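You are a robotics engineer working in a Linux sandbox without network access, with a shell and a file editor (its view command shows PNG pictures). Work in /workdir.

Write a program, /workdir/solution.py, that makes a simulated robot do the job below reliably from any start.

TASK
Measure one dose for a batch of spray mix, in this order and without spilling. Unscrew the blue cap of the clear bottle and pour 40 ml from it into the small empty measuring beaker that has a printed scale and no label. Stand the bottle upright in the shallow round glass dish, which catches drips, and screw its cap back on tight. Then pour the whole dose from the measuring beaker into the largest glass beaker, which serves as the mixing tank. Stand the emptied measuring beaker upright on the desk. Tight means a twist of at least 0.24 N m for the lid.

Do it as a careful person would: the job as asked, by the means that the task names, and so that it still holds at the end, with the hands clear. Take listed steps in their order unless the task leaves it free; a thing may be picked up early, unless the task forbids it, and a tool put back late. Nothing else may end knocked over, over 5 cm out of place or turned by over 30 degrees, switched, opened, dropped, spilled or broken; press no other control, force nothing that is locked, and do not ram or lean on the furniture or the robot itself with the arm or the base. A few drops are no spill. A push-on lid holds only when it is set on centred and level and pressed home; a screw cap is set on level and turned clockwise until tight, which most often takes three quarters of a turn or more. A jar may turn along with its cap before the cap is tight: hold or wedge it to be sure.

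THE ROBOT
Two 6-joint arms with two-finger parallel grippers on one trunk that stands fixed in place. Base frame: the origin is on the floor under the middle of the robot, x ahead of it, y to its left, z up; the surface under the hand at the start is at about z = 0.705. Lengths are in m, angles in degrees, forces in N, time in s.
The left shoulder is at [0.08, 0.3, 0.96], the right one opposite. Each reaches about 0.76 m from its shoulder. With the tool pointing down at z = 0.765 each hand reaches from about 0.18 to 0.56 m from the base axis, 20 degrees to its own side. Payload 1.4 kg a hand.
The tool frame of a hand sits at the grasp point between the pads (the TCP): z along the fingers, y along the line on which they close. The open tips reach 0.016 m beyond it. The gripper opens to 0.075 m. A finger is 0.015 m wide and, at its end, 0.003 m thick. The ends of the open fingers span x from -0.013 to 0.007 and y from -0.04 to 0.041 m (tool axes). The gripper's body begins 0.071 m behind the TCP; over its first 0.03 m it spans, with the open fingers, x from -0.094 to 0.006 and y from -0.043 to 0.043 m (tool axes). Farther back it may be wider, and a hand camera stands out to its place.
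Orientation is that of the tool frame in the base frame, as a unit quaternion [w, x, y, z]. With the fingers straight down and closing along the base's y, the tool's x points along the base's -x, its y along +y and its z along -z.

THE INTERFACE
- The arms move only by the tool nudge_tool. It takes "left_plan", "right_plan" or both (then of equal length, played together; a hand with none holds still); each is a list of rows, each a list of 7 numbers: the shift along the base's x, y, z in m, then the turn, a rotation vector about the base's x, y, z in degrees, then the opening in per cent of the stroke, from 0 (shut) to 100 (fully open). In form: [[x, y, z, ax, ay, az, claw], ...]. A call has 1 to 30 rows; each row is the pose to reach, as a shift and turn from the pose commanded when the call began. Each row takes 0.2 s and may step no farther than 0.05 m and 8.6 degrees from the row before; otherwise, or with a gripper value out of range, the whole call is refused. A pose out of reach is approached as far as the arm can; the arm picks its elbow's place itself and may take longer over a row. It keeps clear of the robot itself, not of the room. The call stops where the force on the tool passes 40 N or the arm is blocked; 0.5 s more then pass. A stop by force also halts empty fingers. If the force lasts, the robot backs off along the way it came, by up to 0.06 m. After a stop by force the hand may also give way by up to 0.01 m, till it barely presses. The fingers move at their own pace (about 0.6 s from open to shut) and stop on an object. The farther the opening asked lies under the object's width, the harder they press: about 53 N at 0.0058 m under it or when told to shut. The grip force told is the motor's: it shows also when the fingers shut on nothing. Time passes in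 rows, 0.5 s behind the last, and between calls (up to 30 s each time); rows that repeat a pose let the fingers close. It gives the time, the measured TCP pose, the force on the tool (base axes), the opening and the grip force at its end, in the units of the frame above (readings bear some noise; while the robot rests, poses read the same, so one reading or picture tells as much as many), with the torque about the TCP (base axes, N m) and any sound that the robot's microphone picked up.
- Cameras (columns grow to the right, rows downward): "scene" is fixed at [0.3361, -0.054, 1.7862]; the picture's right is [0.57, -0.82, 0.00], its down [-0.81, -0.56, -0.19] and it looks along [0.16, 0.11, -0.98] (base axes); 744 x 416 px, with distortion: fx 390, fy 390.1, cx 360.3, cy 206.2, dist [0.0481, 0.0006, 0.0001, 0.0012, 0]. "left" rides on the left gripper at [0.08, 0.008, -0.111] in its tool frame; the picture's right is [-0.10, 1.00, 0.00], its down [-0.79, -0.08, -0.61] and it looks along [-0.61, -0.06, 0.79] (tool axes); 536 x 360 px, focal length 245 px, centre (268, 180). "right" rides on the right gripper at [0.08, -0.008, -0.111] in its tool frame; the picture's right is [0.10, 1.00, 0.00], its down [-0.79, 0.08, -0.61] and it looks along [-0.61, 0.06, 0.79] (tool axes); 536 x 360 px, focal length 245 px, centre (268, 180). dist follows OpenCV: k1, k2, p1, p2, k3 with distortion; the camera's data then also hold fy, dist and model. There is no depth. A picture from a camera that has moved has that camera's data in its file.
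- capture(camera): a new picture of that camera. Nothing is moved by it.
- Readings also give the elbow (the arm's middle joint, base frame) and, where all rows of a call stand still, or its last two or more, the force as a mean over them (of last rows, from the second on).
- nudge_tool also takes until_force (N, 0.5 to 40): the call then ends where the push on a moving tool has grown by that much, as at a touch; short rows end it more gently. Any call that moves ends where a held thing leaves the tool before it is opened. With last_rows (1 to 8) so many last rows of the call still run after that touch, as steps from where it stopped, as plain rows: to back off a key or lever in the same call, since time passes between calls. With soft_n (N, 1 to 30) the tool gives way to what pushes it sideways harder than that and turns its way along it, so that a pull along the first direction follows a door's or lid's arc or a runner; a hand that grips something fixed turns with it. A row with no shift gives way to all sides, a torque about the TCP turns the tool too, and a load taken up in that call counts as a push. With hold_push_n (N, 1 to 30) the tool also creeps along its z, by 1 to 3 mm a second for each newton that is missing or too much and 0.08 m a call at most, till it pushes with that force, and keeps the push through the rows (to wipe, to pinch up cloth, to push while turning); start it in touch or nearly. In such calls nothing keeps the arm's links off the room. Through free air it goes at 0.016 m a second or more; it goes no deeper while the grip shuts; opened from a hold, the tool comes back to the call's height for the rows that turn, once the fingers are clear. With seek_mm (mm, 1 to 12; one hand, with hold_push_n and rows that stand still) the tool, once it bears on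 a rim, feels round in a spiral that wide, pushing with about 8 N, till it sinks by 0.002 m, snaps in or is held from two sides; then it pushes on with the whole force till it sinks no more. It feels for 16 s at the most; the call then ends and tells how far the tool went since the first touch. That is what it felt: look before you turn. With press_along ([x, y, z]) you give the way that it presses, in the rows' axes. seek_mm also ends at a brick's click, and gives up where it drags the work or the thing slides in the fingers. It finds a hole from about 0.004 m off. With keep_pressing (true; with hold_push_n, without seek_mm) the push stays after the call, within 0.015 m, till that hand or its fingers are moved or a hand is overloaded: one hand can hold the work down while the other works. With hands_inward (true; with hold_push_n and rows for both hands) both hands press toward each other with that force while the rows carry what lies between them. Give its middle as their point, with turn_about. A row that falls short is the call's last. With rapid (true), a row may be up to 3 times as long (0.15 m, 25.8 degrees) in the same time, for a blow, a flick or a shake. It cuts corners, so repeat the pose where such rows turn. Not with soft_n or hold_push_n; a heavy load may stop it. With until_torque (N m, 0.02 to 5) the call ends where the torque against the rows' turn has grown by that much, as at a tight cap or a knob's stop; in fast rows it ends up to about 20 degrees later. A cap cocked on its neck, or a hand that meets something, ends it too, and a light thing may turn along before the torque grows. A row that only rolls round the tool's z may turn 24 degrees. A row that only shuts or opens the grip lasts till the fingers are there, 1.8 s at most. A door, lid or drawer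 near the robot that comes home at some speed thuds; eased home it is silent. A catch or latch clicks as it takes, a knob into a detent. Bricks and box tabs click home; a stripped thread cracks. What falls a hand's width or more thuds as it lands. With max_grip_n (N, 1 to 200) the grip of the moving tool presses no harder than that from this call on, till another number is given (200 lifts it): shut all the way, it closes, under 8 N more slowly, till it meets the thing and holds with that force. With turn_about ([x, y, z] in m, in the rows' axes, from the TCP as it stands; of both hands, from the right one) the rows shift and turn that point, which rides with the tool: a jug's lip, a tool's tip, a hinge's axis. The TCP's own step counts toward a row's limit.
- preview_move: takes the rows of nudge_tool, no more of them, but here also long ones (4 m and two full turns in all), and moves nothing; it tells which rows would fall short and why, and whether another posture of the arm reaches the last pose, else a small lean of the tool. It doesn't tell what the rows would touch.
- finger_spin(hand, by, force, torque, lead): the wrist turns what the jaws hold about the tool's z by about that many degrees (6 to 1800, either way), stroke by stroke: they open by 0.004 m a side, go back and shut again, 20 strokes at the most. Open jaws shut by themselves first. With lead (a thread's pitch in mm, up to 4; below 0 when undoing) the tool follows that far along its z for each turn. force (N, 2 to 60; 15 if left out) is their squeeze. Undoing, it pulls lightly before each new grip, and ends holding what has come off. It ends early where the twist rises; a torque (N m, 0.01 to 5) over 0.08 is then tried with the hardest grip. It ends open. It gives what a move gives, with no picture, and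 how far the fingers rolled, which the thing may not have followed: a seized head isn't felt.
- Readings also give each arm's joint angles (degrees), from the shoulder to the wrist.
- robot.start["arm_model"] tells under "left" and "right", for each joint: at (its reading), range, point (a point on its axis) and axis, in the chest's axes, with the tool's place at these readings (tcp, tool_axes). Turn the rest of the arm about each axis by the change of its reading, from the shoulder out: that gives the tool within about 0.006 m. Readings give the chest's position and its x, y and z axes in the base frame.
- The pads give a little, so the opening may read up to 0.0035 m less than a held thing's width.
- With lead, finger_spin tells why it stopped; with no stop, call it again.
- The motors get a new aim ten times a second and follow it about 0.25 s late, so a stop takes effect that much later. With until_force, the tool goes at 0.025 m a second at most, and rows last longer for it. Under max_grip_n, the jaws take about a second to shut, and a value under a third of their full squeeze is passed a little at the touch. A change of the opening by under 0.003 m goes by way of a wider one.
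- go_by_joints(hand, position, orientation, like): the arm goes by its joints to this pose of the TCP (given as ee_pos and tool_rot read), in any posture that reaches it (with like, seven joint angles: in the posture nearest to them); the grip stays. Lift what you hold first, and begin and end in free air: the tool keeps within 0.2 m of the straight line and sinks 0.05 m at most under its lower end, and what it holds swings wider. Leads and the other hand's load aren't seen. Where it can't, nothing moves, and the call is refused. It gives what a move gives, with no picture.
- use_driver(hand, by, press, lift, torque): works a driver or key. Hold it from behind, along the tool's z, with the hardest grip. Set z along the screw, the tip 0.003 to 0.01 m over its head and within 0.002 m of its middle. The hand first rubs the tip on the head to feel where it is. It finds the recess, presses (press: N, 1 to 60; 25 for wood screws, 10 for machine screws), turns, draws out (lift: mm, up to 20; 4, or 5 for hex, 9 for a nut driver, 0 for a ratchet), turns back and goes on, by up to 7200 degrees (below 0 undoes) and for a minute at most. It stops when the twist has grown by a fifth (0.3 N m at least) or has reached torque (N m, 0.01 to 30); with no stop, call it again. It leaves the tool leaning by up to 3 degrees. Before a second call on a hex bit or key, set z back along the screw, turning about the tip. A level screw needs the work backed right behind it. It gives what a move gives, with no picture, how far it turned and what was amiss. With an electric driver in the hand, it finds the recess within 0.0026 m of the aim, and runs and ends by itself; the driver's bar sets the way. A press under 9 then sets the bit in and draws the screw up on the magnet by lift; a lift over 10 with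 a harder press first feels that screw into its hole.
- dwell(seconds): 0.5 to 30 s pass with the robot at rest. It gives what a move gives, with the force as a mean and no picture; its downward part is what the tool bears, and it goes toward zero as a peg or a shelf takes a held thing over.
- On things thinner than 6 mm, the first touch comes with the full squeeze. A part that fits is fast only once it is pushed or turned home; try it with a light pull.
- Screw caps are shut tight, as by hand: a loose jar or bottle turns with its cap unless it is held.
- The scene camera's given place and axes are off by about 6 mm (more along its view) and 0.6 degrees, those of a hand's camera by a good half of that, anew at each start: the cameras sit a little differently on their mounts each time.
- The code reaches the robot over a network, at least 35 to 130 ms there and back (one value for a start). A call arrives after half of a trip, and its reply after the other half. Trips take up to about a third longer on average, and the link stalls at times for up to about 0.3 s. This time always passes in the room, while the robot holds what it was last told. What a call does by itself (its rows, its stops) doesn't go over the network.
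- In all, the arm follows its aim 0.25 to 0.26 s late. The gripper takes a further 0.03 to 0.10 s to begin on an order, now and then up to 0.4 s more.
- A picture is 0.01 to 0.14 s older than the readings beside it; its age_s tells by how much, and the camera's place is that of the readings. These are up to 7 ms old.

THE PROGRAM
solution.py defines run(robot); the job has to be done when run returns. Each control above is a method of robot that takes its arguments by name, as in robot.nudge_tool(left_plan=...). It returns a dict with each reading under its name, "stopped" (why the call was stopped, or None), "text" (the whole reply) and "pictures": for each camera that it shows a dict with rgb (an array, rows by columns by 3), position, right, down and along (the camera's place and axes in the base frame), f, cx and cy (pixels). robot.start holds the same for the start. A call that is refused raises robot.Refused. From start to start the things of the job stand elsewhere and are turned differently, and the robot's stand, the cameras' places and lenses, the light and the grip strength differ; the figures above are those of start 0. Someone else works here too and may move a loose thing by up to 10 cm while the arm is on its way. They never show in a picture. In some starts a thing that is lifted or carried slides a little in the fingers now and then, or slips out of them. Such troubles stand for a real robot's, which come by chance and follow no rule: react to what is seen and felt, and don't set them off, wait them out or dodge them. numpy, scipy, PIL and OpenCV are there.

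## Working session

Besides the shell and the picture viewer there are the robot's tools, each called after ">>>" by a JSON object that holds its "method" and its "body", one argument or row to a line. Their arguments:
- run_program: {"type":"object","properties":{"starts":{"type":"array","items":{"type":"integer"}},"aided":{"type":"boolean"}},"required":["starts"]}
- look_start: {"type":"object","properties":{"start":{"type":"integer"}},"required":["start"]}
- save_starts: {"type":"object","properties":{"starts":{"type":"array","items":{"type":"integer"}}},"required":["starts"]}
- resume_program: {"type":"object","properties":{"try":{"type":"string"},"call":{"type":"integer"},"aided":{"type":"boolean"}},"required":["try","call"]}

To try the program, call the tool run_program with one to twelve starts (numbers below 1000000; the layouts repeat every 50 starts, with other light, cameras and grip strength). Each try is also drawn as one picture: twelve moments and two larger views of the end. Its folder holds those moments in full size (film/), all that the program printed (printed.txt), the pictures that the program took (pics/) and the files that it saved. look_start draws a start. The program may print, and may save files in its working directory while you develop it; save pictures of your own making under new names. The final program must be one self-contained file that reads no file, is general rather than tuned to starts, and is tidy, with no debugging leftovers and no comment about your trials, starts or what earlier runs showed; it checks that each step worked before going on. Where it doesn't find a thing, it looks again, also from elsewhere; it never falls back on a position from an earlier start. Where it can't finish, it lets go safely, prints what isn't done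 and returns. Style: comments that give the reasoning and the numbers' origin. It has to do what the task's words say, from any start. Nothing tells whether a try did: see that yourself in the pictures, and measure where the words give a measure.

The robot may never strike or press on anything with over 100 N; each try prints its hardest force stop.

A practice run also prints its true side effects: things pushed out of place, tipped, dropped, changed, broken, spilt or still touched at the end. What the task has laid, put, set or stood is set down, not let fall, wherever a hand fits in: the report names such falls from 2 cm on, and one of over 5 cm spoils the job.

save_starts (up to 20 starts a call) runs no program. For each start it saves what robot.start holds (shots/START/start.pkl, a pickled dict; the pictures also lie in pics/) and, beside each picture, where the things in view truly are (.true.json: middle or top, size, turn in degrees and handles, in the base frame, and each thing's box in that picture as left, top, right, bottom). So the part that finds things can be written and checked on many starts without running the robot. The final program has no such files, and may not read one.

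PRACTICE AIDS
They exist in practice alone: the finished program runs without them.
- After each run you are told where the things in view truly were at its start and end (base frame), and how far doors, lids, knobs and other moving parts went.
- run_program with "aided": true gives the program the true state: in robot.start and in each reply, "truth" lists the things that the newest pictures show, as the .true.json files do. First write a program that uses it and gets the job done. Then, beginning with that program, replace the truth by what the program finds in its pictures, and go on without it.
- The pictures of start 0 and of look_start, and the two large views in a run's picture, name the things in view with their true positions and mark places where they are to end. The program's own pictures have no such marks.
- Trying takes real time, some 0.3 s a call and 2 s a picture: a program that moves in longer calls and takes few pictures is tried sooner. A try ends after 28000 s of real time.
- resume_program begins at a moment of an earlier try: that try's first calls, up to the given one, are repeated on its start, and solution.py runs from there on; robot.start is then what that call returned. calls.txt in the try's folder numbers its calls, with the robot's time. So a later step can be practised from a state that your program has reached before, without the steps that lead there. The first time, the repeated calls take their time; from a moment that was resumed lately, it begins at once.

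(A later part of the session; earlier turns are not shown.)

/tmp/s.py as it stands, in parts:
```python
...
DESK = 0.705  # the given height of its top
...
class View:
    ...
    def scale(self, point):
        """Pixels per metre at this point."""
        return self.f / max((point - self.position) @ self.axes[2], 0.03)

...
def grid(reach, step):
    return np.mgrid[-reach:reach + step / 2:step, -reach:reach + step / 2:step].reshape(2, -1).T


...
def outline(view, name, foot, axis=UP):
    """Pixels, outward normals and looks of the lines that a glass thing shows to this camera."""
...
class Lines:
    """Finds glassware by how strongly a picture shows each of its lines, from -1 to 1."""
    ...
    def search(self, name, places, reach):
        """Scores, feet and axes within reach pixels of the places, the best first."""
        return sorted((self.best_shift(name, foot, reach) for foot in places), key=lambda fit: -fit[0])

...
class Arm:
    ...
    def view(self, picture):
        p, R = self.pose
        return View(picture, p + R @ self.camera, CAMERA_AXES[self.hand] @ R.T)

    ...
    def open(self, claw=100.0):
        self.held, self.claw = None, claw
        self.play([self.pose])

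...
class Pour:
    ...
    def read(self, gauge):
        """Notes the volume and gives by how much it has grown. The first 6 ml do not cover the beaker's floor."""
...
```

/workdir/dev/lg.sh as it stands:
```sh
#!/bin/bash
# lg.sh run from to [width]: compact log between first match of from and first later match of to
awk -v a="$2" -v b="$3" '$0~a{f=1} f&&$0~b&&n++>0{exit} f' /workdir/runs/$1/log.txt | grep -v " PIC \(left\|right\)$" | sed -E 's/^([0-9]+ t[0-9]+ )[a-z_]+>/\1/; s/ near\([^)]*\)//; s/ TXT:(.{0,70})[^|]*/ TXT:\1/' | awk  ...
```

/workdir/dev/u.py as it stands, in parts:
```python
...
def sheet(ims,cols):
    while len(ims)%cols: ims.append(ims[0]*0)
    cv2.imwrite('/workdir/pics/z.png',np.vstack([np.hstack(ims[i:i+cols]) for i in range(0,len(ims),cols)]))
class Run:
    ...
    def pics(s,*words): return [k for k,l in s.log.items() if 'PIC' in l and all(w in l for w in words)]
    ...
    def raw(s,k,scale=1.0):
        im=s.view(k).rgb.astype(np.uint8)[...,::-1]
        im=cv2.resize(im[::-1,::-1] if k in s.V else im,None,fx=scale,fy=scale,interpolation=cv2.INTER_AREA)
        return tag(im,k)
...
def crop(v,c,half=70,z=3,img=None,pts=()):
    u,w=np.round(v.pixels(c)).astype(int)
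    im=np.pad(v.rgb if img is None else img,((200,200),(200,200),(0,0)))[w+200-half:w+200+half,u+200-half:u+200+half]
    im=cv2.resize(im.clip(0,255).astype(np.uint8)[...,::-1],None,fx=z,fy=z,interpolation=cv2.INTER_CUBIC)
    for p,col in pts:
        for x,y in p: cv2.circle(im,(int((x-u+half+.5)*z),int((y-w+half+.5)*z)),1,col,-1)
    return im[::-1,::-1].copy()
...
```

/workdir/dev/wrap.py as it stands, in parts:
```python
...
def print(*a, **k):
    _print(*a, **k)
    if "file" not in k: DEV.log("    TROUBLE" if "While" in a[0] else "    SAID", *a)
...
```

View /workdir/runs/028_start94/film.png

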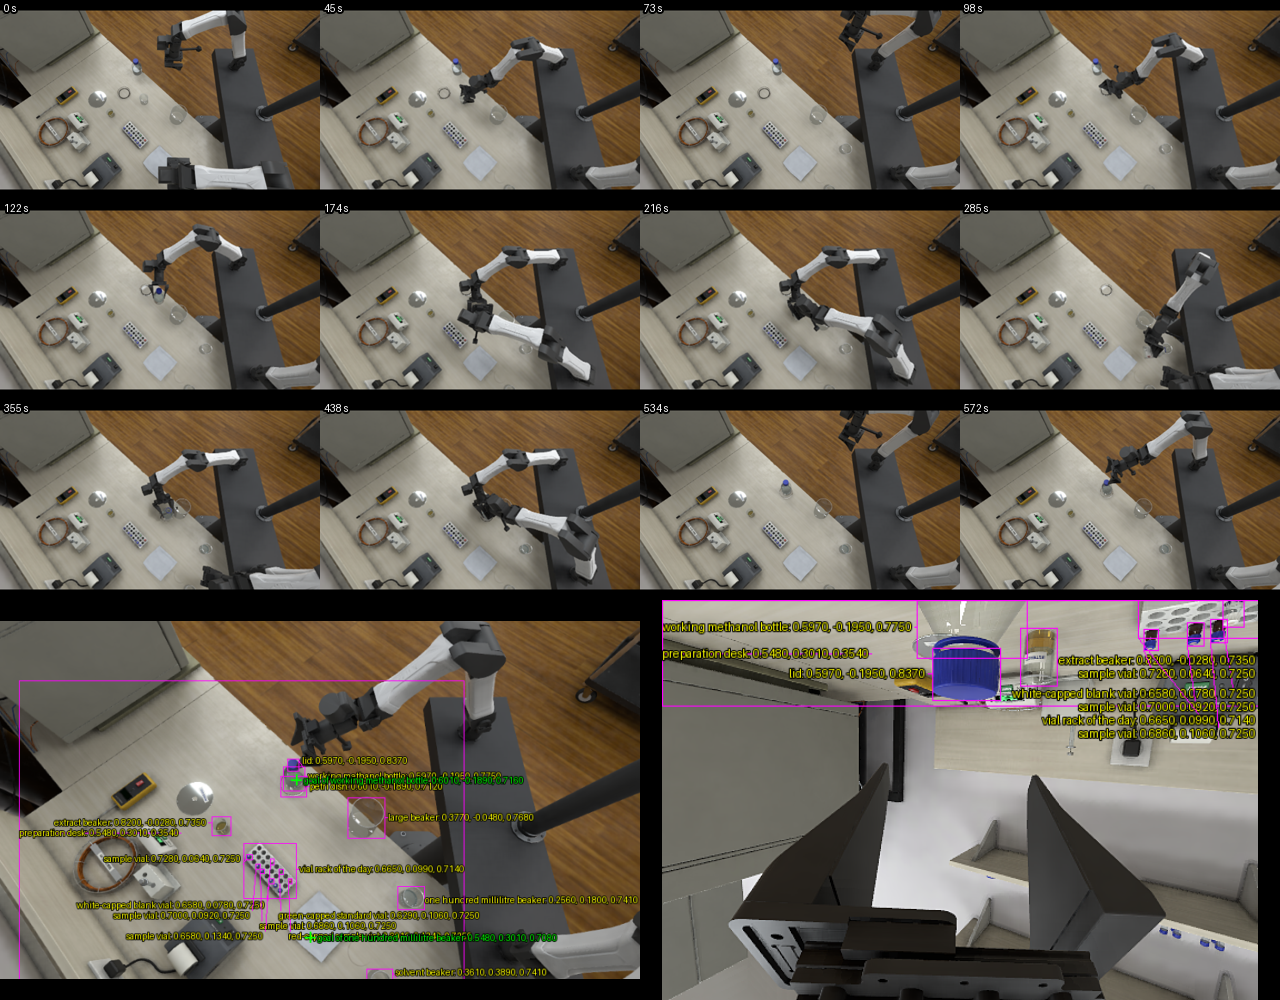

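```bash
cd /workdir; dev/lg.sh 028_start94 "fetch_beaker" "uncap>reach_for" 250
```

```text
5 t3 take_beaker>glance>scene PIC scene
6 t37 take_beaker>approach>travel R14 d(377,276,-119) r(-8,-56,50) c100 ->(566,-125,814) F(-1,-1,2) M(-5,10,-4) o75.0 
7 t38 take_beaker>approach>wait R3 d(0,0,0) r(0,0,0) c100 ->(566,-125,814) F(-2,-2,2) M(0,6,-2) o75.0  {find beaker r0.03 -> 0.58 (615.8,-116.3,714.4) axis(-3,0)}
9 t41 take_beaker>settle R4 d(34,5,-26) r(-0,-3,-0) c100 ->(598,-118,788) F(-6,-2,4) M(4,9,1) o75.0  {find beaker r0.01 -> 0.60 (608.0,-119.9,712.8) axis(1,-1)}
11 t43 take_beaker>settle R4 d(14,-1,-29) r(-0,-1,-0) c100 ->(613,-118,760) F(0,1,1) M(2,13,-5) o75.0 
12 t45 take_beaker>shut_on R1 d(0,0,0) r(0,0,0) c0 ->(615,-118,761) F(-1,-0,1) M(-5,4,-4) o53.1 max_grip_n=30
13 t46 stand_beaker>carry>lift>settle R4 d(0,0,35) r(0,0,0) c0 ->(612,-120,780) F(3,1,-3) M(0,-10,1) o53.1 
14 t48 stand_beaker>carry>lift>settle R2 d(4,1,16) r(0,-1,-0) c0 ->(615,-119,795) F(2,0,-3) M(2,-6,-3) o53.1 
15 t54 stand_beaker>carry>travel R25 d(-364,311,-7) r(0,-0,70) c0 ->(254,186,799) F(-1,-4,2) M(-3,4,-6) o53.1 
16 t54 stand_beaker>carry>settle R1 d(-4,6,-11) r(-0,-0,1) c0 ->(250,192,787) F(-2,-6,4) M(-11,11,-6) o53.1 
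17 t56 stand_beaker>put_down>lower_to_touch>settle R2 d(0,0,-24) r(0,0,0) c0 ->(250,193,764) F(-2,-2,2) M(-14,6,-3) o53.1 
18 t56 stand_beaker>put_down>lower_to_touch R1 d(-1,-1,-6) r(-0,0,-0) c0 ->(251,196,764) F(-1,-3,4) M(-13,9,-1) o53.1 
19 t57 stand_beaker>put_down>lower_to_touch R1 d(-2,-4,-6) r(-1,1,-0) c0 ->(251,196,764) F(-1,-3,5) M(-20,4,-7) o53.1 
20 t58 stand_beaker>put_down>lower_to_touch R1 d(-2,-4,-6) r(-1,1,-0) c0 ->(251,196,764) F(0,-2,5) M(-25,6,-3) o53.1 
21 t59 stand_beaker>put_down>lower_to_touch R1 d(-1,-4,-6) r(-1,0,-0) c0 ->(252,196,763) F(0,-1,6) M(-24,6,-2) o53.0 
22 t60 stand_beaker>put_down>lower_to_touch>shift R2 d(0,0,19) r(0,0,0) c0 ->(248,192,765) F(2,4,-3) M(12,-3,2) o53.0 
23 t61 stand_beaker>let_go>relax R1 d(3,6,8) r(2,-0,-0) c0 ->(249,192,765) F(2,2,-3) M(4,-4,7) o53.0 
24 t62 stand_beaker>let_go>open R1 d(0,0,0) r(0,0,0) c100 ->(249,192,765) F(1,2,-3) M(9,-2,1) o75.2 
25 t63 stand_beaker>let_go>withdraw>settle R4 d(0,0,25) r(0,0,0) c100 ->(250,192,790) F(2,3,-3) M(10,-6,1) o75.2 
26 t64 stand_beaker>let_go>withdraw>settle R2 d(-1,-20,49) r(0,0,0) c100 ->(246,174,840) F(1,5,-3) M(14,-7,-6) o75.2 
27 t66 stand_beaker>settle R4 d(0,-46,-17) r(-1,-0,-0) c100 ->(247,126,820) F(2,4,-2) M(-10,10,-11) o75.2  {find beaker r0.03 -> 0.54 (253.0,186.1,715.7) axis(-1,-1)}
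29 t72 stand_beaker>travel R21 d(-57,-526,110) r(-30,58,-112) c100 ->(193,-401,935) F(3,-1,0) M(-2,-8,5) o75.2  {__init__ q0.67} {volume None }
30 t72 glance>scene PIC scene
31 t72 look_again>glance>scene PIC scene
32 t78 travel R19 d(558,235,-146) r(-53,-34,124) c100 ->(749,-169,796) F(-11,-4,3) M(0,3,3) o75.2 
33 t81 open R1 d(0,0,0) r(0,0,0) c0 ->(750,-168,796) F(-3,-0,2) M(-4,-1,-3) o0.1 
34 t83 settle R4 d(0,2,-47) r(-1,1,1) c0 ->(750,-166,749) F(-15,-4,5) M(2,-5,-6) o0.1 
35 t84 lower_to_touch>settle R2 d(0,0,-20) r(0,0,0) c0 ->(750,-165,730) F(-6,-2,3) M(-3,7,-5) o0.1 
36 t85 lower_to_touch R1 d(1,-0,-6) r(0,-0,0) c0 ->(754,-166,728) F(-15,-4,6) M(4,-2,-7) o0.1 
37 t86 lower_to_touch R1 d(-4,1,-6) r(-0,1,0) c0 ->(754,-164,728) F(2,-1,3) M(5,12,1) o0.1 
38 t86 lower_to_touch R1 d(-4,-2,-6) r(-0,1,0) c0 ->(754,-165,728) F(-8,-2,3) M(-1,-8,-5) o0.1 
39 t87 lower_to_touch R1 d(-4,-1,-6) r(-0,1,-0) c0 ->(754,-164,728) F(12,4,-0) M(2,5,-5) o0.1 
40 t88 lower_to_touch>shift R2 d(0,0,18) r(0,0,0) c0 ->(748,-165,729) F(13,4,-6) M(0,-14,-2) o0.1 
41 t93 fetch_dish R19 d(-168,-33,0) r(0,-0,-0) c0 ->(620,-187,725) F(4,0,6) M(10,11,0) o0.1 hold_push_n=2 press_along=[0, 0, -1]
42 t95 lift>settle R6 d(0,0,70) r(0,0,0) c0 ->(574,-200,727) F(1,-0,-0) M(-10,7,7) o0.1 
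43 t97 lift>settle R7 d(46,13,68) r(3,-13,0) c0 ->(610,-187,784) F(-0,0,-0) M(1,20,-2) o0.1 
44 t98 open R1 d(0,0,0) r(0,0,0) c100 ->(611,-187,785) F(-0,-1,-2) M(-2,7,1) o74.7 
45 t103 clear_view>travel R19 d(-421,-213,145) r(61,41,-122) c100 ->(195,-399,939) F(-0,-0,-0) M(-4,-5,5) o74.7 
46 t103 scene PIC scene
47 t106 take_far_bottle>approach>travel R12 d(398,74,-124) r(-17,-60,29) c100 ->(591,-326,819) F(-6,-0,4) M(0,4,-3) o74.7 
48 t107 take_far_bottle>approach>wait R3 d(0,0,0) r(0,0,0) c100 ->(592,-326,819) F(-3,-1,3) M(-5,4,-4) o74.7  {fit_cap -> (671.6,-346.3,843.5)}
50 t109 take_far_bottle>grip_bottle>settle R4 d(25,-18,-8) r(-1,0,0) c100 ->(618,-340,813) F(-5,1,2) M(-1,-8,-8) o74.7 
51 t110 take_far_bottle>grip_bottle>settle R1 d(-2,-4,-2) r(-0,1,-0) c100 ->(618,-343,812) F(-3,2,2) M(2,-7,-8) o74.7  {fit_cap -> (669.8,-349.6,841.7)}
53 t111 take_far_bottle>grip_bottle>settle R2 d(21,-5,-16) r(0,0,-0) c100 ->(638,-349,796) F(-7,1,2) M(0,-11,-3) o74.7  {fit_cap -> (671.3,-349.3,842.1)}
55 t112 take_far_bottle>grip_bottle>settle R2 d(36,-1,-16) r(-0,0,0) c100 ->(675,-352,781) F(-9,1,5) M(0,-13,-3) o74.7 
56 t114 take_far_bottle>grip_bottle>shut_on R1 d(0,0,0) r(0,0,0) c0 ->(675,-349,781) F(2,-0,1) M(-10,17,8) o63.4  {fit_cap -> None} {TROUBLE While trying to get the bottle within reach: the bottle's neck does not show in the right hand}
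58 t114 open L1 d(0,0,0) r(0,0,0) c100 ->(190,401,930) F(0,0,1) M(4,-2,6) o75.1 
59 t116 lift>settle R4 d(0,0,35) r(0,0,0) c0 ->(665,-349,784) F(5,-1,-5) M(2,-17,2) o63.4 
60 t117 lift>settle R4 d(11,-0,32) r(-0,-4,-0) c0 ->(668,-350,802) F(3,-0,-6) M(-3,-4,2) o63.4 
61 t121 set_aside>carry>travel R15 d(-148,234,5) r(2,-2,92) c0 ->(534,-124,835) F(-2,-0,-2) M(-4,0,-5) o63.4 
62 t122 set_aside>carry>settle R2 d(-14,9,-28) r(-3,-1,1) c0 ->(519,-115,806) F(3,-2,-2) M(4,6,1) o63.4 
63 t123 set_aside>put_down>lower_to_touch>settle R2 d(0,0,-24) r(0,0,0) c0 ->(522,-114,789) F(0,-1,1) M(6,5,2) o63.4 
64 t124 set_aside>put_down>lower_to_touch>settle R1 d(-3,-0,-7) r(0,1,-0) c0 ->(518,-115,780) F(-1,-1,-2) M(11,-2,1) o63.4 
65 t125 set_aside>put_down>lower_to_touch R1 d(1,0,-6) r(0,-0,-0) c0 ->(519,-114,776) F(-2,-0,1) M(-13,-2,0) o63.4 
66 t126 set_aside>put_down>lower_to_touch R1 d(0,-0,-6) r(-0,0,0) c0 ->(519,-114,776) F(-10,-0,3) M(-19,-11,-3) o63.4 
67 t127 set_aside>put_down>lower_to_touch R1 d(0,-1,-6) r(-0,-0,0) c0 ->(520,-112,775) F(-3,-0,3) M(-20,0,-5) o63.2 
68 t128 set_aside>put_down>lower_to_touch>shift R1 d(0,0,7) r(0,0,0) c0 ->(520,-113,775) F(-2,-0,2) M(-11,-1,-2) o63.2 
69 t129 set_aside>let_go>relax R2 d(-20,-13,-16) r(-1,7,12) c0 ->(516,-120,773) F(-7,2,4) M(-8,-16,-3) o63.2 
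70 t130 set_aside>let_go>open R1 d(0,0,0) r(0,0,0) c100 ->(508,-122,769) F(-2,1,3) M(-7,-2,4) o74.9 
71 t131 set_aside>let_go>withdraw>settle R4 d(0,0,25) r(0,0,0) c100 ->(503,-122,776) F(4,-0,-3) M(6,-10,1) o74.9 
72 t132 set_aside>let_go>withdraw>settle R2 d(5,1,19) r(0,-2,0) c100 ->(505,-122,793) F(6,0,-4) M(-2,-5,-5) o74.9 
73 t133 set_aside>let_go>withdraw>settle R5 d(19,-57,102) r(0,-1,-0) c100 ->(513,-132,820) F(4,1,-2) M(8,-15,-2) o74.9  TXT:right hand out of reach, approached as far as the arm can: row 2 (row 
74 t134 set_aside>let_go>withdraw>settle R4 d(11,-47,75) r(-0,0,0) c100 ->(511,-135,827) F(9,-2,-2) M(4,-9,2) o74.9  TXT:right hand out of reach, approached as far as the arm can: row 1 (row 
75 t140 take_bottle>approach>travel R24 d(8,24,81) r(20,-155,86) c100 ->(516,-112,910) F(6,0,-2) M(4,0,-2) o74.9 
76 t141 take_bottle>approach>wait R3 d(0,0,0) r(0,0,0) c100 ->(516,-112,910) F(4,-1,-2) M(8,-4,0) o74.9  {fit_cap -> (512.6,-124.2,829.3)} {bottle_axis (-2,1)}
78 t143 take_bottle>grip_bottle>settle R6 d(-8,-7,-74) r(-2,-3,-0) c100 ->(511,-119,849) F(3,-1,1) M(9,9,0) o74.9 
79 t144 take_bottle>grip_bottle>settle R1 d(-3,-1,-12) r(-0,1,0) c100 ->(509,-120,835) F(-3,1,2) M(5,7,-1) o74.9  {fit_cap -> (510.4,-124.6,832.0)}
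81 t145 take_bottle>grip_bottle>settle R2 d(1,-2,-26) r(0,0,0) c100 ->(507,-122,806) F(-5,1,2) M(3,7,-3) o74.9 
82 t146 take_bottle>grip_bottle>settle R1 d(3,-0,3) r(0,-1,0) c100 ->(511,-122,808) F(-1,1,0) M(2,13,-4) o74.9  {fit_cap -> (510.1,-125.5,833.4)}
84 t148 take_bottle>grip_bottle>settle R4 d(-1,-1,-37) r(0,0,-0) c100 ->(511,-123,772) F(-4,1,2) M(1,4,-2) o74.9  {fit_cap -> (510.5,-126.0,833.5)}
86 t149 take_bottle>grip_bottle>shut_on R1 d(0,0,0) r(0,0,0) c0 ->(511,-123,772) F(-5,3,2) M(0,0,-2) o65.4  {fit_cap -> (512.2,-126.1,833.5)} {plan_station (520,-20) 99 -95}
88 t151 carry>lift>settle R4 d(0,0,35) r(0,0,0) c0 ->(505,-125,783) F(4,1,-6) M(16,0,0) o65.4 
89 t152 carry>lift>settle R2 d(7,2,24) r(2,-2,0) c0 ->(511,-124,802) F(4,0,-6) M(3,-1,5) o65.4 
90 t154 carry>travel R6 d(7,107,4) r(1,0,9) c0 ->(523,-21,816) F(-8,-1,0) M(-9,-13,-2) o65.4 
91 t155 carry>settle R1 d(-5,4,-10) r(-0,1,1) c0 ->(518,-17,804) F(-8,-1,-1) M(-7,-6,-1) o65.4 
92 t156 put_down>lower_to_touch>settle R2 d(0,0,-23) r(0,0,0) c0 ->(518,-17,782) F(-9,-1,1) M(-10,0,1) o65.4 
93 t157 put_down>lower_to_touch R1 d(1,0,-6) r(0,-0,-0) c0 ->(518,-18,776) F(-8,-2,-1) M(-8,-1,-4) o65.4 
94 t158 put_down>lower_to_touch R1 d(1,0,-6) r(0,-0,-0) c0 ->(522,-16,774) F(0,-0,-1) M(-10,1,0) o65.4 
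95 t159 put_down>lower_to_touch R1 d(-4,-1,-6) r(-1,2,0) c0 ->(522,-16,774) F(3,-1,-1) M(-13,-5,-3) o65.4 
96 t160 put_down>lower_to_touch>shift R1 d(0,0,6) r(0,0,0) c0 ->(521,-16,774) F(5,-0,-1) M(-16,-11,-3) o65.4 
97 t160 straighten_bottle>relax R1 d(2,-7,-1) r(-2,-1,-1) c0 ->(519,-20,775) F(11,1,-4) M(17,-4,-2) o65.4 
98 t162 straighten_bottle>open R1 d(0,0,0) r(0,0,0) c100 ->(519,-19,774) F(1,-0,0) M(-4,0,-1) o74.9 
99 t163 straighten_bottle>grip_bottle>settle R1 d(3,3,0) r(0,0,-0) c100 ->(521,-17,780) F(-7,-1,1) M(-1,-1,-1) o74.9 
100 t164 straighten_bottle>grip_bottle>settle R1 d(1,1,-6) r(-0,-1,0) c100 ->(523,-15,781) F(3,-0,0) M(-5,4,3) o74.9  {fit_cap -> (519.3,-20.7,834.9)}
102 t165 straighten_bottle>grip_bottle>settle R1 d(-4,-2,-8) r(-0,-0,0) c100 ->(523,-16,778) F(2,0,1) M(-7,5,-1) o74.9 
103 t166 straighten_bottle>grip_bottle>settle R1 d(-4,-2,-5) r(-0,1,-0) c100 ->(519,-18,772) F(7,1,-2) M(5,1,6) o74.9 
104 t167 straighten_bottle>grip_bottle>shut_on R1 d(0,0,0) r(0,0,0) c0 ->(518,-18,771) F(0,-0,2) M(6,4,2) o65.4  {fit_cap -> (519.4,-22.2,835.1)}
106 t172 reach_for_cap>travel L18 d(332,-388,-56) r(-28,-48,-122) c100 ->(523,16,878) F(-12,5,-1) M(6,-6,7) o75.1 
```

```bash
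cd /workdir; dev/lg.sh 028_start94 "pour_dose" "tip_to" 250; dev/lg.sh 028_start94 "stand_in_dish" "seat_cap" 250; grep -n "PIC scene" runs/028_start94/log.txt
```

```text
178 t241 glance>scene PIC scene
179 t245 approach>travel L11 d(-225,325,-93) r(10,18,30) c0 ->(275,324,811) F(5,3,-2) M(-3,2,-6) o31.9 
180 t246 approach>wait L3 d(0,0,0) r(0,0,0) c0 ->(275,324,811) F(3,1,-2) M(0,-3,-2) o31.9  {find beaker r0.03 -> 0.61 (250.8,186.5,706.9) axis(1,-0)} {__init__ q0.97}
182 t248 lift>settle R4 d(0,0,35) r(0,0,0) c0 ->(510,-23,776) F(2,1,-6) M(17,0,-3) o65.4 
183 t250 lift>settle R4 d(8,5,30) r(3,-2,0) c0 ->(518,-20,802) F(-2,-0,-4) M(-5,-2,-4) o65.4 
184 t254 travel R20 d(-182,213,7) r(2,0,26) c0 ->(344,197,825) F(6,4,-3) M(-4,4,0) o65.4  {fit_ring -> (346.0,193.4,876.3) ax(-1,-1,57)}
186 t257 meter>aim>tip_to R7 d(0,-3,-9) r(2,-35,0) c0 ->(339,187,801) F(6,4,-5) M(4,17,1) o65.4 


225 t329 approach>travel R23 d(117,-442,-10) r(1,4,-47) c0 ->(449,-225,817) F(5,-0,-6) M(-10,-1,-2) o65.3 
226 t330 approach>wait R3 d(0,0,0) r(0,0,0) c0 ->(449,-225,817) F(2,-1,-5) M(-8,5,-5) o65.3  {find dish r0.03 -> 0.61 (600.0,-201.1,704.4) axis(-0,-0)} {fit_ring -> (448.8,-229.7,868.6) ax(2,-1,57)}
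229 t334 travel R8 d(152,28,-18) r(-0,-1,-1) c0 ->(601,-200,807) F(-2,0,-0) M(6,6,-1) o65.3 
230 t334 settle R1 d(-0,3,-7) r(-1,1,0) c0 ->(600,-197,798) F(-7,2,1) M(7,-2,-3) o65.3  {find dish r0.02 -> 0.34 (600.5,-198.4,705.8) axis(2,-6)}
232 t336 settle R1 d(-1,2,-3) r(0,-0,0) c0 ->(601,-195,797) F(1,-1,-1) M(6,-2,3) o65.3 
233 t337 put_down>lower_to_touch>settle R1 d(0,0,-12) r(0,0,0) c0 ->(600,-194,787) F(-2,-1,1) M(8,3,0) o65.3 
234 t338 put_down>lower_to_touch R1 d(1,-0,-6) r(0,0,0) c0 ->(598,-195,777) F(-9,2,0) M(3,-1,-3) o65.3 
235 t338 put_down>lower_to_touch R1 d(3,0,-6) r(-0,-1,0) c0 ->(602,-195,776) F(-11,3,3) M(-10,-3,-3) o65.3 
236 t339 put_down>lower_to_touch R1 d(-2,0,-6) r(-0,0,0) c0 ->(604,-194,775) F(-9,2,3) M(-8,8,-7) o65.3 
237 t340 put_down>lower_to_touch>shift R1 d(0,0,6) r(0,0,0) c0 ->(604,-194,776) F(0,0,-1) M(-6,1,-2) o65.3 
238 t343 stand_in_dish R13 d(0,0,-7) r(0,0,0) c0 ->(604,-191,776) F(10,-3,-2) M(-17,14,5) o65.3  {plan_station (460,-20) 115 -99}
239 t346 slide_dish R6 d(-28,37,-1) r(-2,1,7) c0 ->(581,-160,775) F(6,-2,-1) M(4,4,3) o65.3 
240 t348 slide_dish R7 d(-35,40,-1) r(-1,2,8) c0 ->(547,-119,775) F(3,-3,-0) M(7,-6,-2) o65.3 
241 t350 slide_dish R6 d(-30,34,-1) r(-0,-0,8) c0 ->(516,-84,775) F(-6,-0,2) M(13,1,-7) o65.3 
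242 t352 slide_dish R6 d(-29,34,-1) r(1,0,8) c0 ->(488,-51,774) F(-1,-1,1) M(-1,2,3) o65.3 
243 t354 slide_dish R6 d(-30,35,-1) r(1,0,8) c0 ->(459,-16,774) F(-6,-2,3) M(-2,1,0) o65.3 
244 t355 slide_dish R1 d(-1,0,-1) r(0,-0,-0) c0 ->(459,-16,774) F(7,-2,1) M(-16,7,9) o65.3 
245 t356 straighten_bottle>relax R1 d(7,-7,15) r(0,-1,-1) c0 ->(458,-19,775) F(11,2,-6) M(-6,4,6) o65.3 
246 t358 straighten_bottle>open R1 d(0,0,0) r(0,0,0) c100 ->(457,-18,774) F(-0,1,1) M(1,2,1) o75.1 
247 t359 straighten_bottle>grip_bottle>settle R1 d(3,2,1) r(-1,-0,-0) c100 ->(457,-18,778) F(-5,0,0) M(8,-4,6) o75.1 
248 t360 straighten_bottle>grip_bottle>settle R1 d(3,1,-3) r(-0,-1,-0) c100 ->(462,-16,780) F(-5,-1,1) M(6,-4,0) o75.1  {fit_ring -> (459.9,-21.4,825.7) ax(0,1,57)}
250 t361 straighten_bottle>grip_bottle>settle R1 d(-3,-2,-5) r(-0,0,-0) c100 ->(460,-18,776) F(5,0,-2) M(2,7,1) o75.1 
251 t362 straighten_bottle>grip_bottle>shut_on R1 d(0,0,0) r(0,0,0) c0 ->(460,-19,775) F(1,0,-1) M(13,7,-4) o65.4  {fit_ring -> (462.6,-21.6,825.7) ax(1,2,57)}
253 t365 seat_cap>travel L11 d(194,-350,78) r(-16,-27,-33) c0 ->(468,-24,891) F(2,0,1) M(9,8,-7) o31.9 

4:4 t3 survey>scene PIC scene
6:5 t3 fetch_beaker>take_beaker>glance>scene PIC scene
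36:30 t72 fetch_beaker>glance>scene PIC scene
37:31 t72 fetch_dish>look_again>glance>scene PIC scene
52:46 t103 fetch_dish>scene PIC scene
217:178 t241 pour_dose>glance>scene PIC scene
507:351 t475 return_dish>leave_dish>scene PIC scene
508:352 t475 push_dish_home>look_again>glance>scene PIC scene
531:370 t495 push_dish_home>look_again>glance>scene PIC scene
554:388 t515 push_dish_home>look_again>glance>scene PIC scene
577:406 t534 push_dish_home>look_again>glance>scene PIC scene
602:426 t555 push_dish_home>look_again>glance>scene PIC scene
```

```bash
cd /workdir/dev; cat > j7.py <<'E'
from u import *
for _f in ('p3_motion','p3b_dose','p4_job'): exec(compile(open('/workdir/src/%s.py'%_f).read(),_f,'exec'))
r=Run('028_start94');P=lambda *a: np.array([*a,DESK])
ims=[]
for k in (30,178):
  v=r.view(k);L=Lines(v)
  places=[P(.413+x,.005+y) for x,y in grid(.16,.04)]
  f=L.search('tank',places,int(np.ceil(.025*v.scale(P(.45,0)))))[:4];print(k,[(round(float(s),2),(1000*a[:2]).round()) for s,a,_ in f])
  ims.append(crop(v,P(.43,0),90,3,pts=[(outline(v,'tank',f[0][1],f[0][2])[0],(0,0,255))])[::-1,::-1])
sheet(ims,2)
ks=[49,52,54,57]+r.pics('push_dish_home','right')[:4];print(ks)
cv2.imwrite('/workdir/pics/z2.png',np.vstack([np.hstack([r.raw(k,.7) for k in ks[i:i+4]]) for i in (0,4)]))
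E
python j7.py; cd ..; dev/lg.sh 028_start94 "return_dish>leave" "push_dish_home>look_again.*XXX" 250 | head -40
```

```text
30 [(0.52, array([413.,   5.])), (0.22, array([421.,  19.])), (0.16, array([275., -23.])), (0.16, array([233.,  73.]))]
178 [(0.32, array([333.,   5.])), (0.24, array([271.,  25.])), (0.24, array([271.,  22.])), (0.24, array([273.,  28.]))]
[49, 52, 54, 57, 355, 358, 360, 363]

346 t466 leave_dish>let_go>relax R2 d(-2,9,24) r(2,-0,1) c0 ->(606,-188,779) F(8,-1,-6) M(8,-13,2) o65.5 
347 t468 leave_dish>let_go>open R1 d(0,0,0) r(0,0,0) c100 ->(605,-187,778) F(0,-1,0) M(1,-1,-2) o75.4 
348 t470 leave_dish>let_go>withdraw>settle R4 d(0,0,25) r(0,0,0) c100 ->(605,-188,804) F(4,-1,-2) M(-1,-9,0) o75.4 
349 t471 leave_dish>let_go>withdraw>settle R5 d(-5,-18,93) r(0,-1,0) c100 ->(601,-206,895) F(11,-2,-2) M(-12,12,-5) o75.4 
350 t475 leave_dish>travel R13 d(-411,-194,35) r(-56,-21,64) c100 ->(194,-402,940) F(4,0,1) M(3,-4,-6) o75.4 
351 t475 leave_dish>scene PIC scene
352 t475 look_again>glance>scene PIC scene
353 t478 take_far_bottle>approach>travel R12 d(338,208,-125) r(-13,-63,39) c100 ->(532,-194,819) F(-2,-2,3) M(-5,5,9) o75.4 
354 t480 take_far_bottle>approach>wait R3 d(0,0,0) r(0,0,0) c100 ->(532,-194,819) F(-0,-1,2) M(-3,4,3) o75.4  {fit_cap -> (607.8,-186.4,846.5)}
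356 t481 take_far_bottle>grip_bottle>settle R2 d(22,-4,-5) r(1,0,0) c100 ->(552,-196,813) F(-6,0,3) M(-5,-8,-2) o75.4 
357 t482 take_far_bottle>grip_bottle>settle R1 d(2,-2,0) r(-0,0,0) c100 ->(554,-198,813) F(-3,-0,2) M(4,-7,-7) o75.4  {fit_cap -> (607.7,-189.0,845.7)}
359 t483 take_far_bottle>grip_bottle>settle R2 d(24,2,-13) r(-0,0,0) c100 ->(578,-197,802) F(-4,0,2) M(4,-7,-8) o75.4  {fit_cap -> (605.1,-189.1,844.3)}
361 t484 take_far_bottle>grip_bottle>settle R2 d(30,8,-19) r(-0,-0,-0) c100 ->(608,-191,782) F(-4,-1,4) M(5,1,4) o75.4 
362 t485 take_far_bottle>grip_bottle>shut_on R1 d(0,0,0) r(0,0,0) c0 ->(609,-190,783) F(-3,-1,2) M(5,5,1) o65.3  {fit_cap -> None} {TROUBLE While trying to push a far dish back to its place: the bottle's neck does not show in the right hand}
364 t486 open L1 d(0,0,0) r(0,0,0) c100 ->(195,400,938) F(3,1,1) M(1,-6,2) o74.7 
365 t487 let_go>relax R1 d(0,-1,15) r(1,0,-0) c0 ->(608,-191,784) F(2,0,-3) M(-8,-16,-5) o65.3 
366 t488 let_go>open R1 d(0,0,0) r(0,0,0) c100 ->(608,-191,785) F(3,0,-2) M(-4,-11,-4) o75.2 
367 t490 let_go>withdraw>settle R4 d(0,0,25) r(0,0,0) c100 ->(609,-191,811) F(3,0,-3) M(-5,-10,-4) o75.2 
368 t491 let_go>withdraw>settle R5 d(-21,-5,92) r(-0,0,0) c100 ->(589,-195,906) F(3,2,-3) M(-2,-10,-2) o75.2 
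369 t495 look_again>clear_view>travel R13 d(-399,-205,24) r(12,64,-42) c100 ->(191,-401,934) F(4,-1,2) M(2,-9,9) o75.2 
370 t495 look_again>glance>scene PIC scene
371 t498 take_far_bottle>approach>travel R12 d(339,205,-119) r(-13,-64,43) c100 ->(528,-198,819) F(-0,-0,3) M(-1,10,5) o75.2 
372 t499 take_far_bottle>approach>wait R3 d(0,0,0) r(0,0,0) c100 ->(528,-197,819) F(-1,-1,3) M(-2,3,4) o75.2  {fit_cap -> (606.4,-188.3,846.7)}
374 t500 take_far_bottle>grip_bottle>settle R2 d(25,-3,-5) r(-0,0,0) c100 ->(551,-197,813) F(-4,0,2) M(4,-10,-8) o75.2 
375 t501 take_far_bottle>grip_bottle>settle R1 d(2,-3,0) r(-0,0,0) c100 ->(553,-201,813) F(-2,1,-1) M(4,-12,-1) o75.2  {fit_cap -> (606.2,-190.5,846.8)}
377 t502 take_far_bottle>grip_bottle>settle R2 d(23,4,-11) r(-0,-0,-0) c100 ->(576,-197,804) F(-4,0,2) M(4,-5,-2) o75.2  {fit_cap -> (603.5,-190.5,844.6)}
379 t504 take_far_bottle>grip_bottle>settle R2 d(30,7,-21) r(-0,0,-0) c100 ->(607,-190,782) F(-4,-1,-0) M(2,-11,8) o75.2 
380 t505 take_far_bottle>grip_bottle>shut_on R1 d(0,0,0) r(0,0,0) c0 ->(607,-191,782) F(-4,-1,2) M(5,-4,2) o65.3  {fit_cap -> None} {TROUBLE While trying to push a far dish back to its place: the bottle's neck does not show in the right hand}
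382 t506 open L1 d(0,0,0) r(0,0,0) c100 ->(194,400,938) F(1,1,-0) M(-1,-4,-2) o74.7 
383 t507 let_go>relax R1 d(-0,-1,13) r(1,0,-0) c0 ->(606,-192,783) F(4,1,-4) M(-7,-17,2) o65.3 
384 t508 let_go>open R1 d(0,0,0) r(0,0,0) c100 ->(606,-191,782) F(1,-0,-1) M(-1,0,-4) o74.9 
385 t510 let_go>withdraw>settle R4 d(0,0,25) r(0,0,0) c100 ->(606,-191,809) F(-1,1,-1) M(-4,-10,1) o74.9 
386 t511 let_go>withdraw>settle R5 d(-19,-4,94) r(-0,-0,0) c100 ->(587,-195,904) F(7,1,-3) M(1,-10,-3) o74.9 
387 t515 look_again>clear_view>travel R13 d(-397,-205,26) r(12,64,-42) c100 ->(193,-401,936) F(4,-1,1) M(-6,-7,-11) o74.9 
388 t515 look_again>glance>scene PIC scene
389 t518 take_far_bottle>approach>travel R12 d(336,205,-121) r(-13,-64,42) c100 ->(528,-197,819) F(-3,-2,4) M(-3,2,10) o74.9 
390 t519 take_far_bottle>approach>wait R3 d(0,0,0) r(0,0,0) c100 ->(528,-197,819) F(-0,-1,3) M(-2,4,1) o74.9  {fit_cap -> (605.9,-189.1,846.8)}
392 t520 take_far_bottle>grip_bottle>settle R2 d(25,-4,-5) r(-0,0,0) c100 ->(550,-198,814) F(-4,0,2) M(3,-12,-4) o74.9 
393 t521 take_far_bottle>grip_bottle>settle R1 d(3,-3,0) r(-0,1,-0) c100 ->(552,-202,813) F(-4,1,1) M(7,-11,-6) o74.9  {fit_cap -> (603.3,-192.0,845.4)}
```

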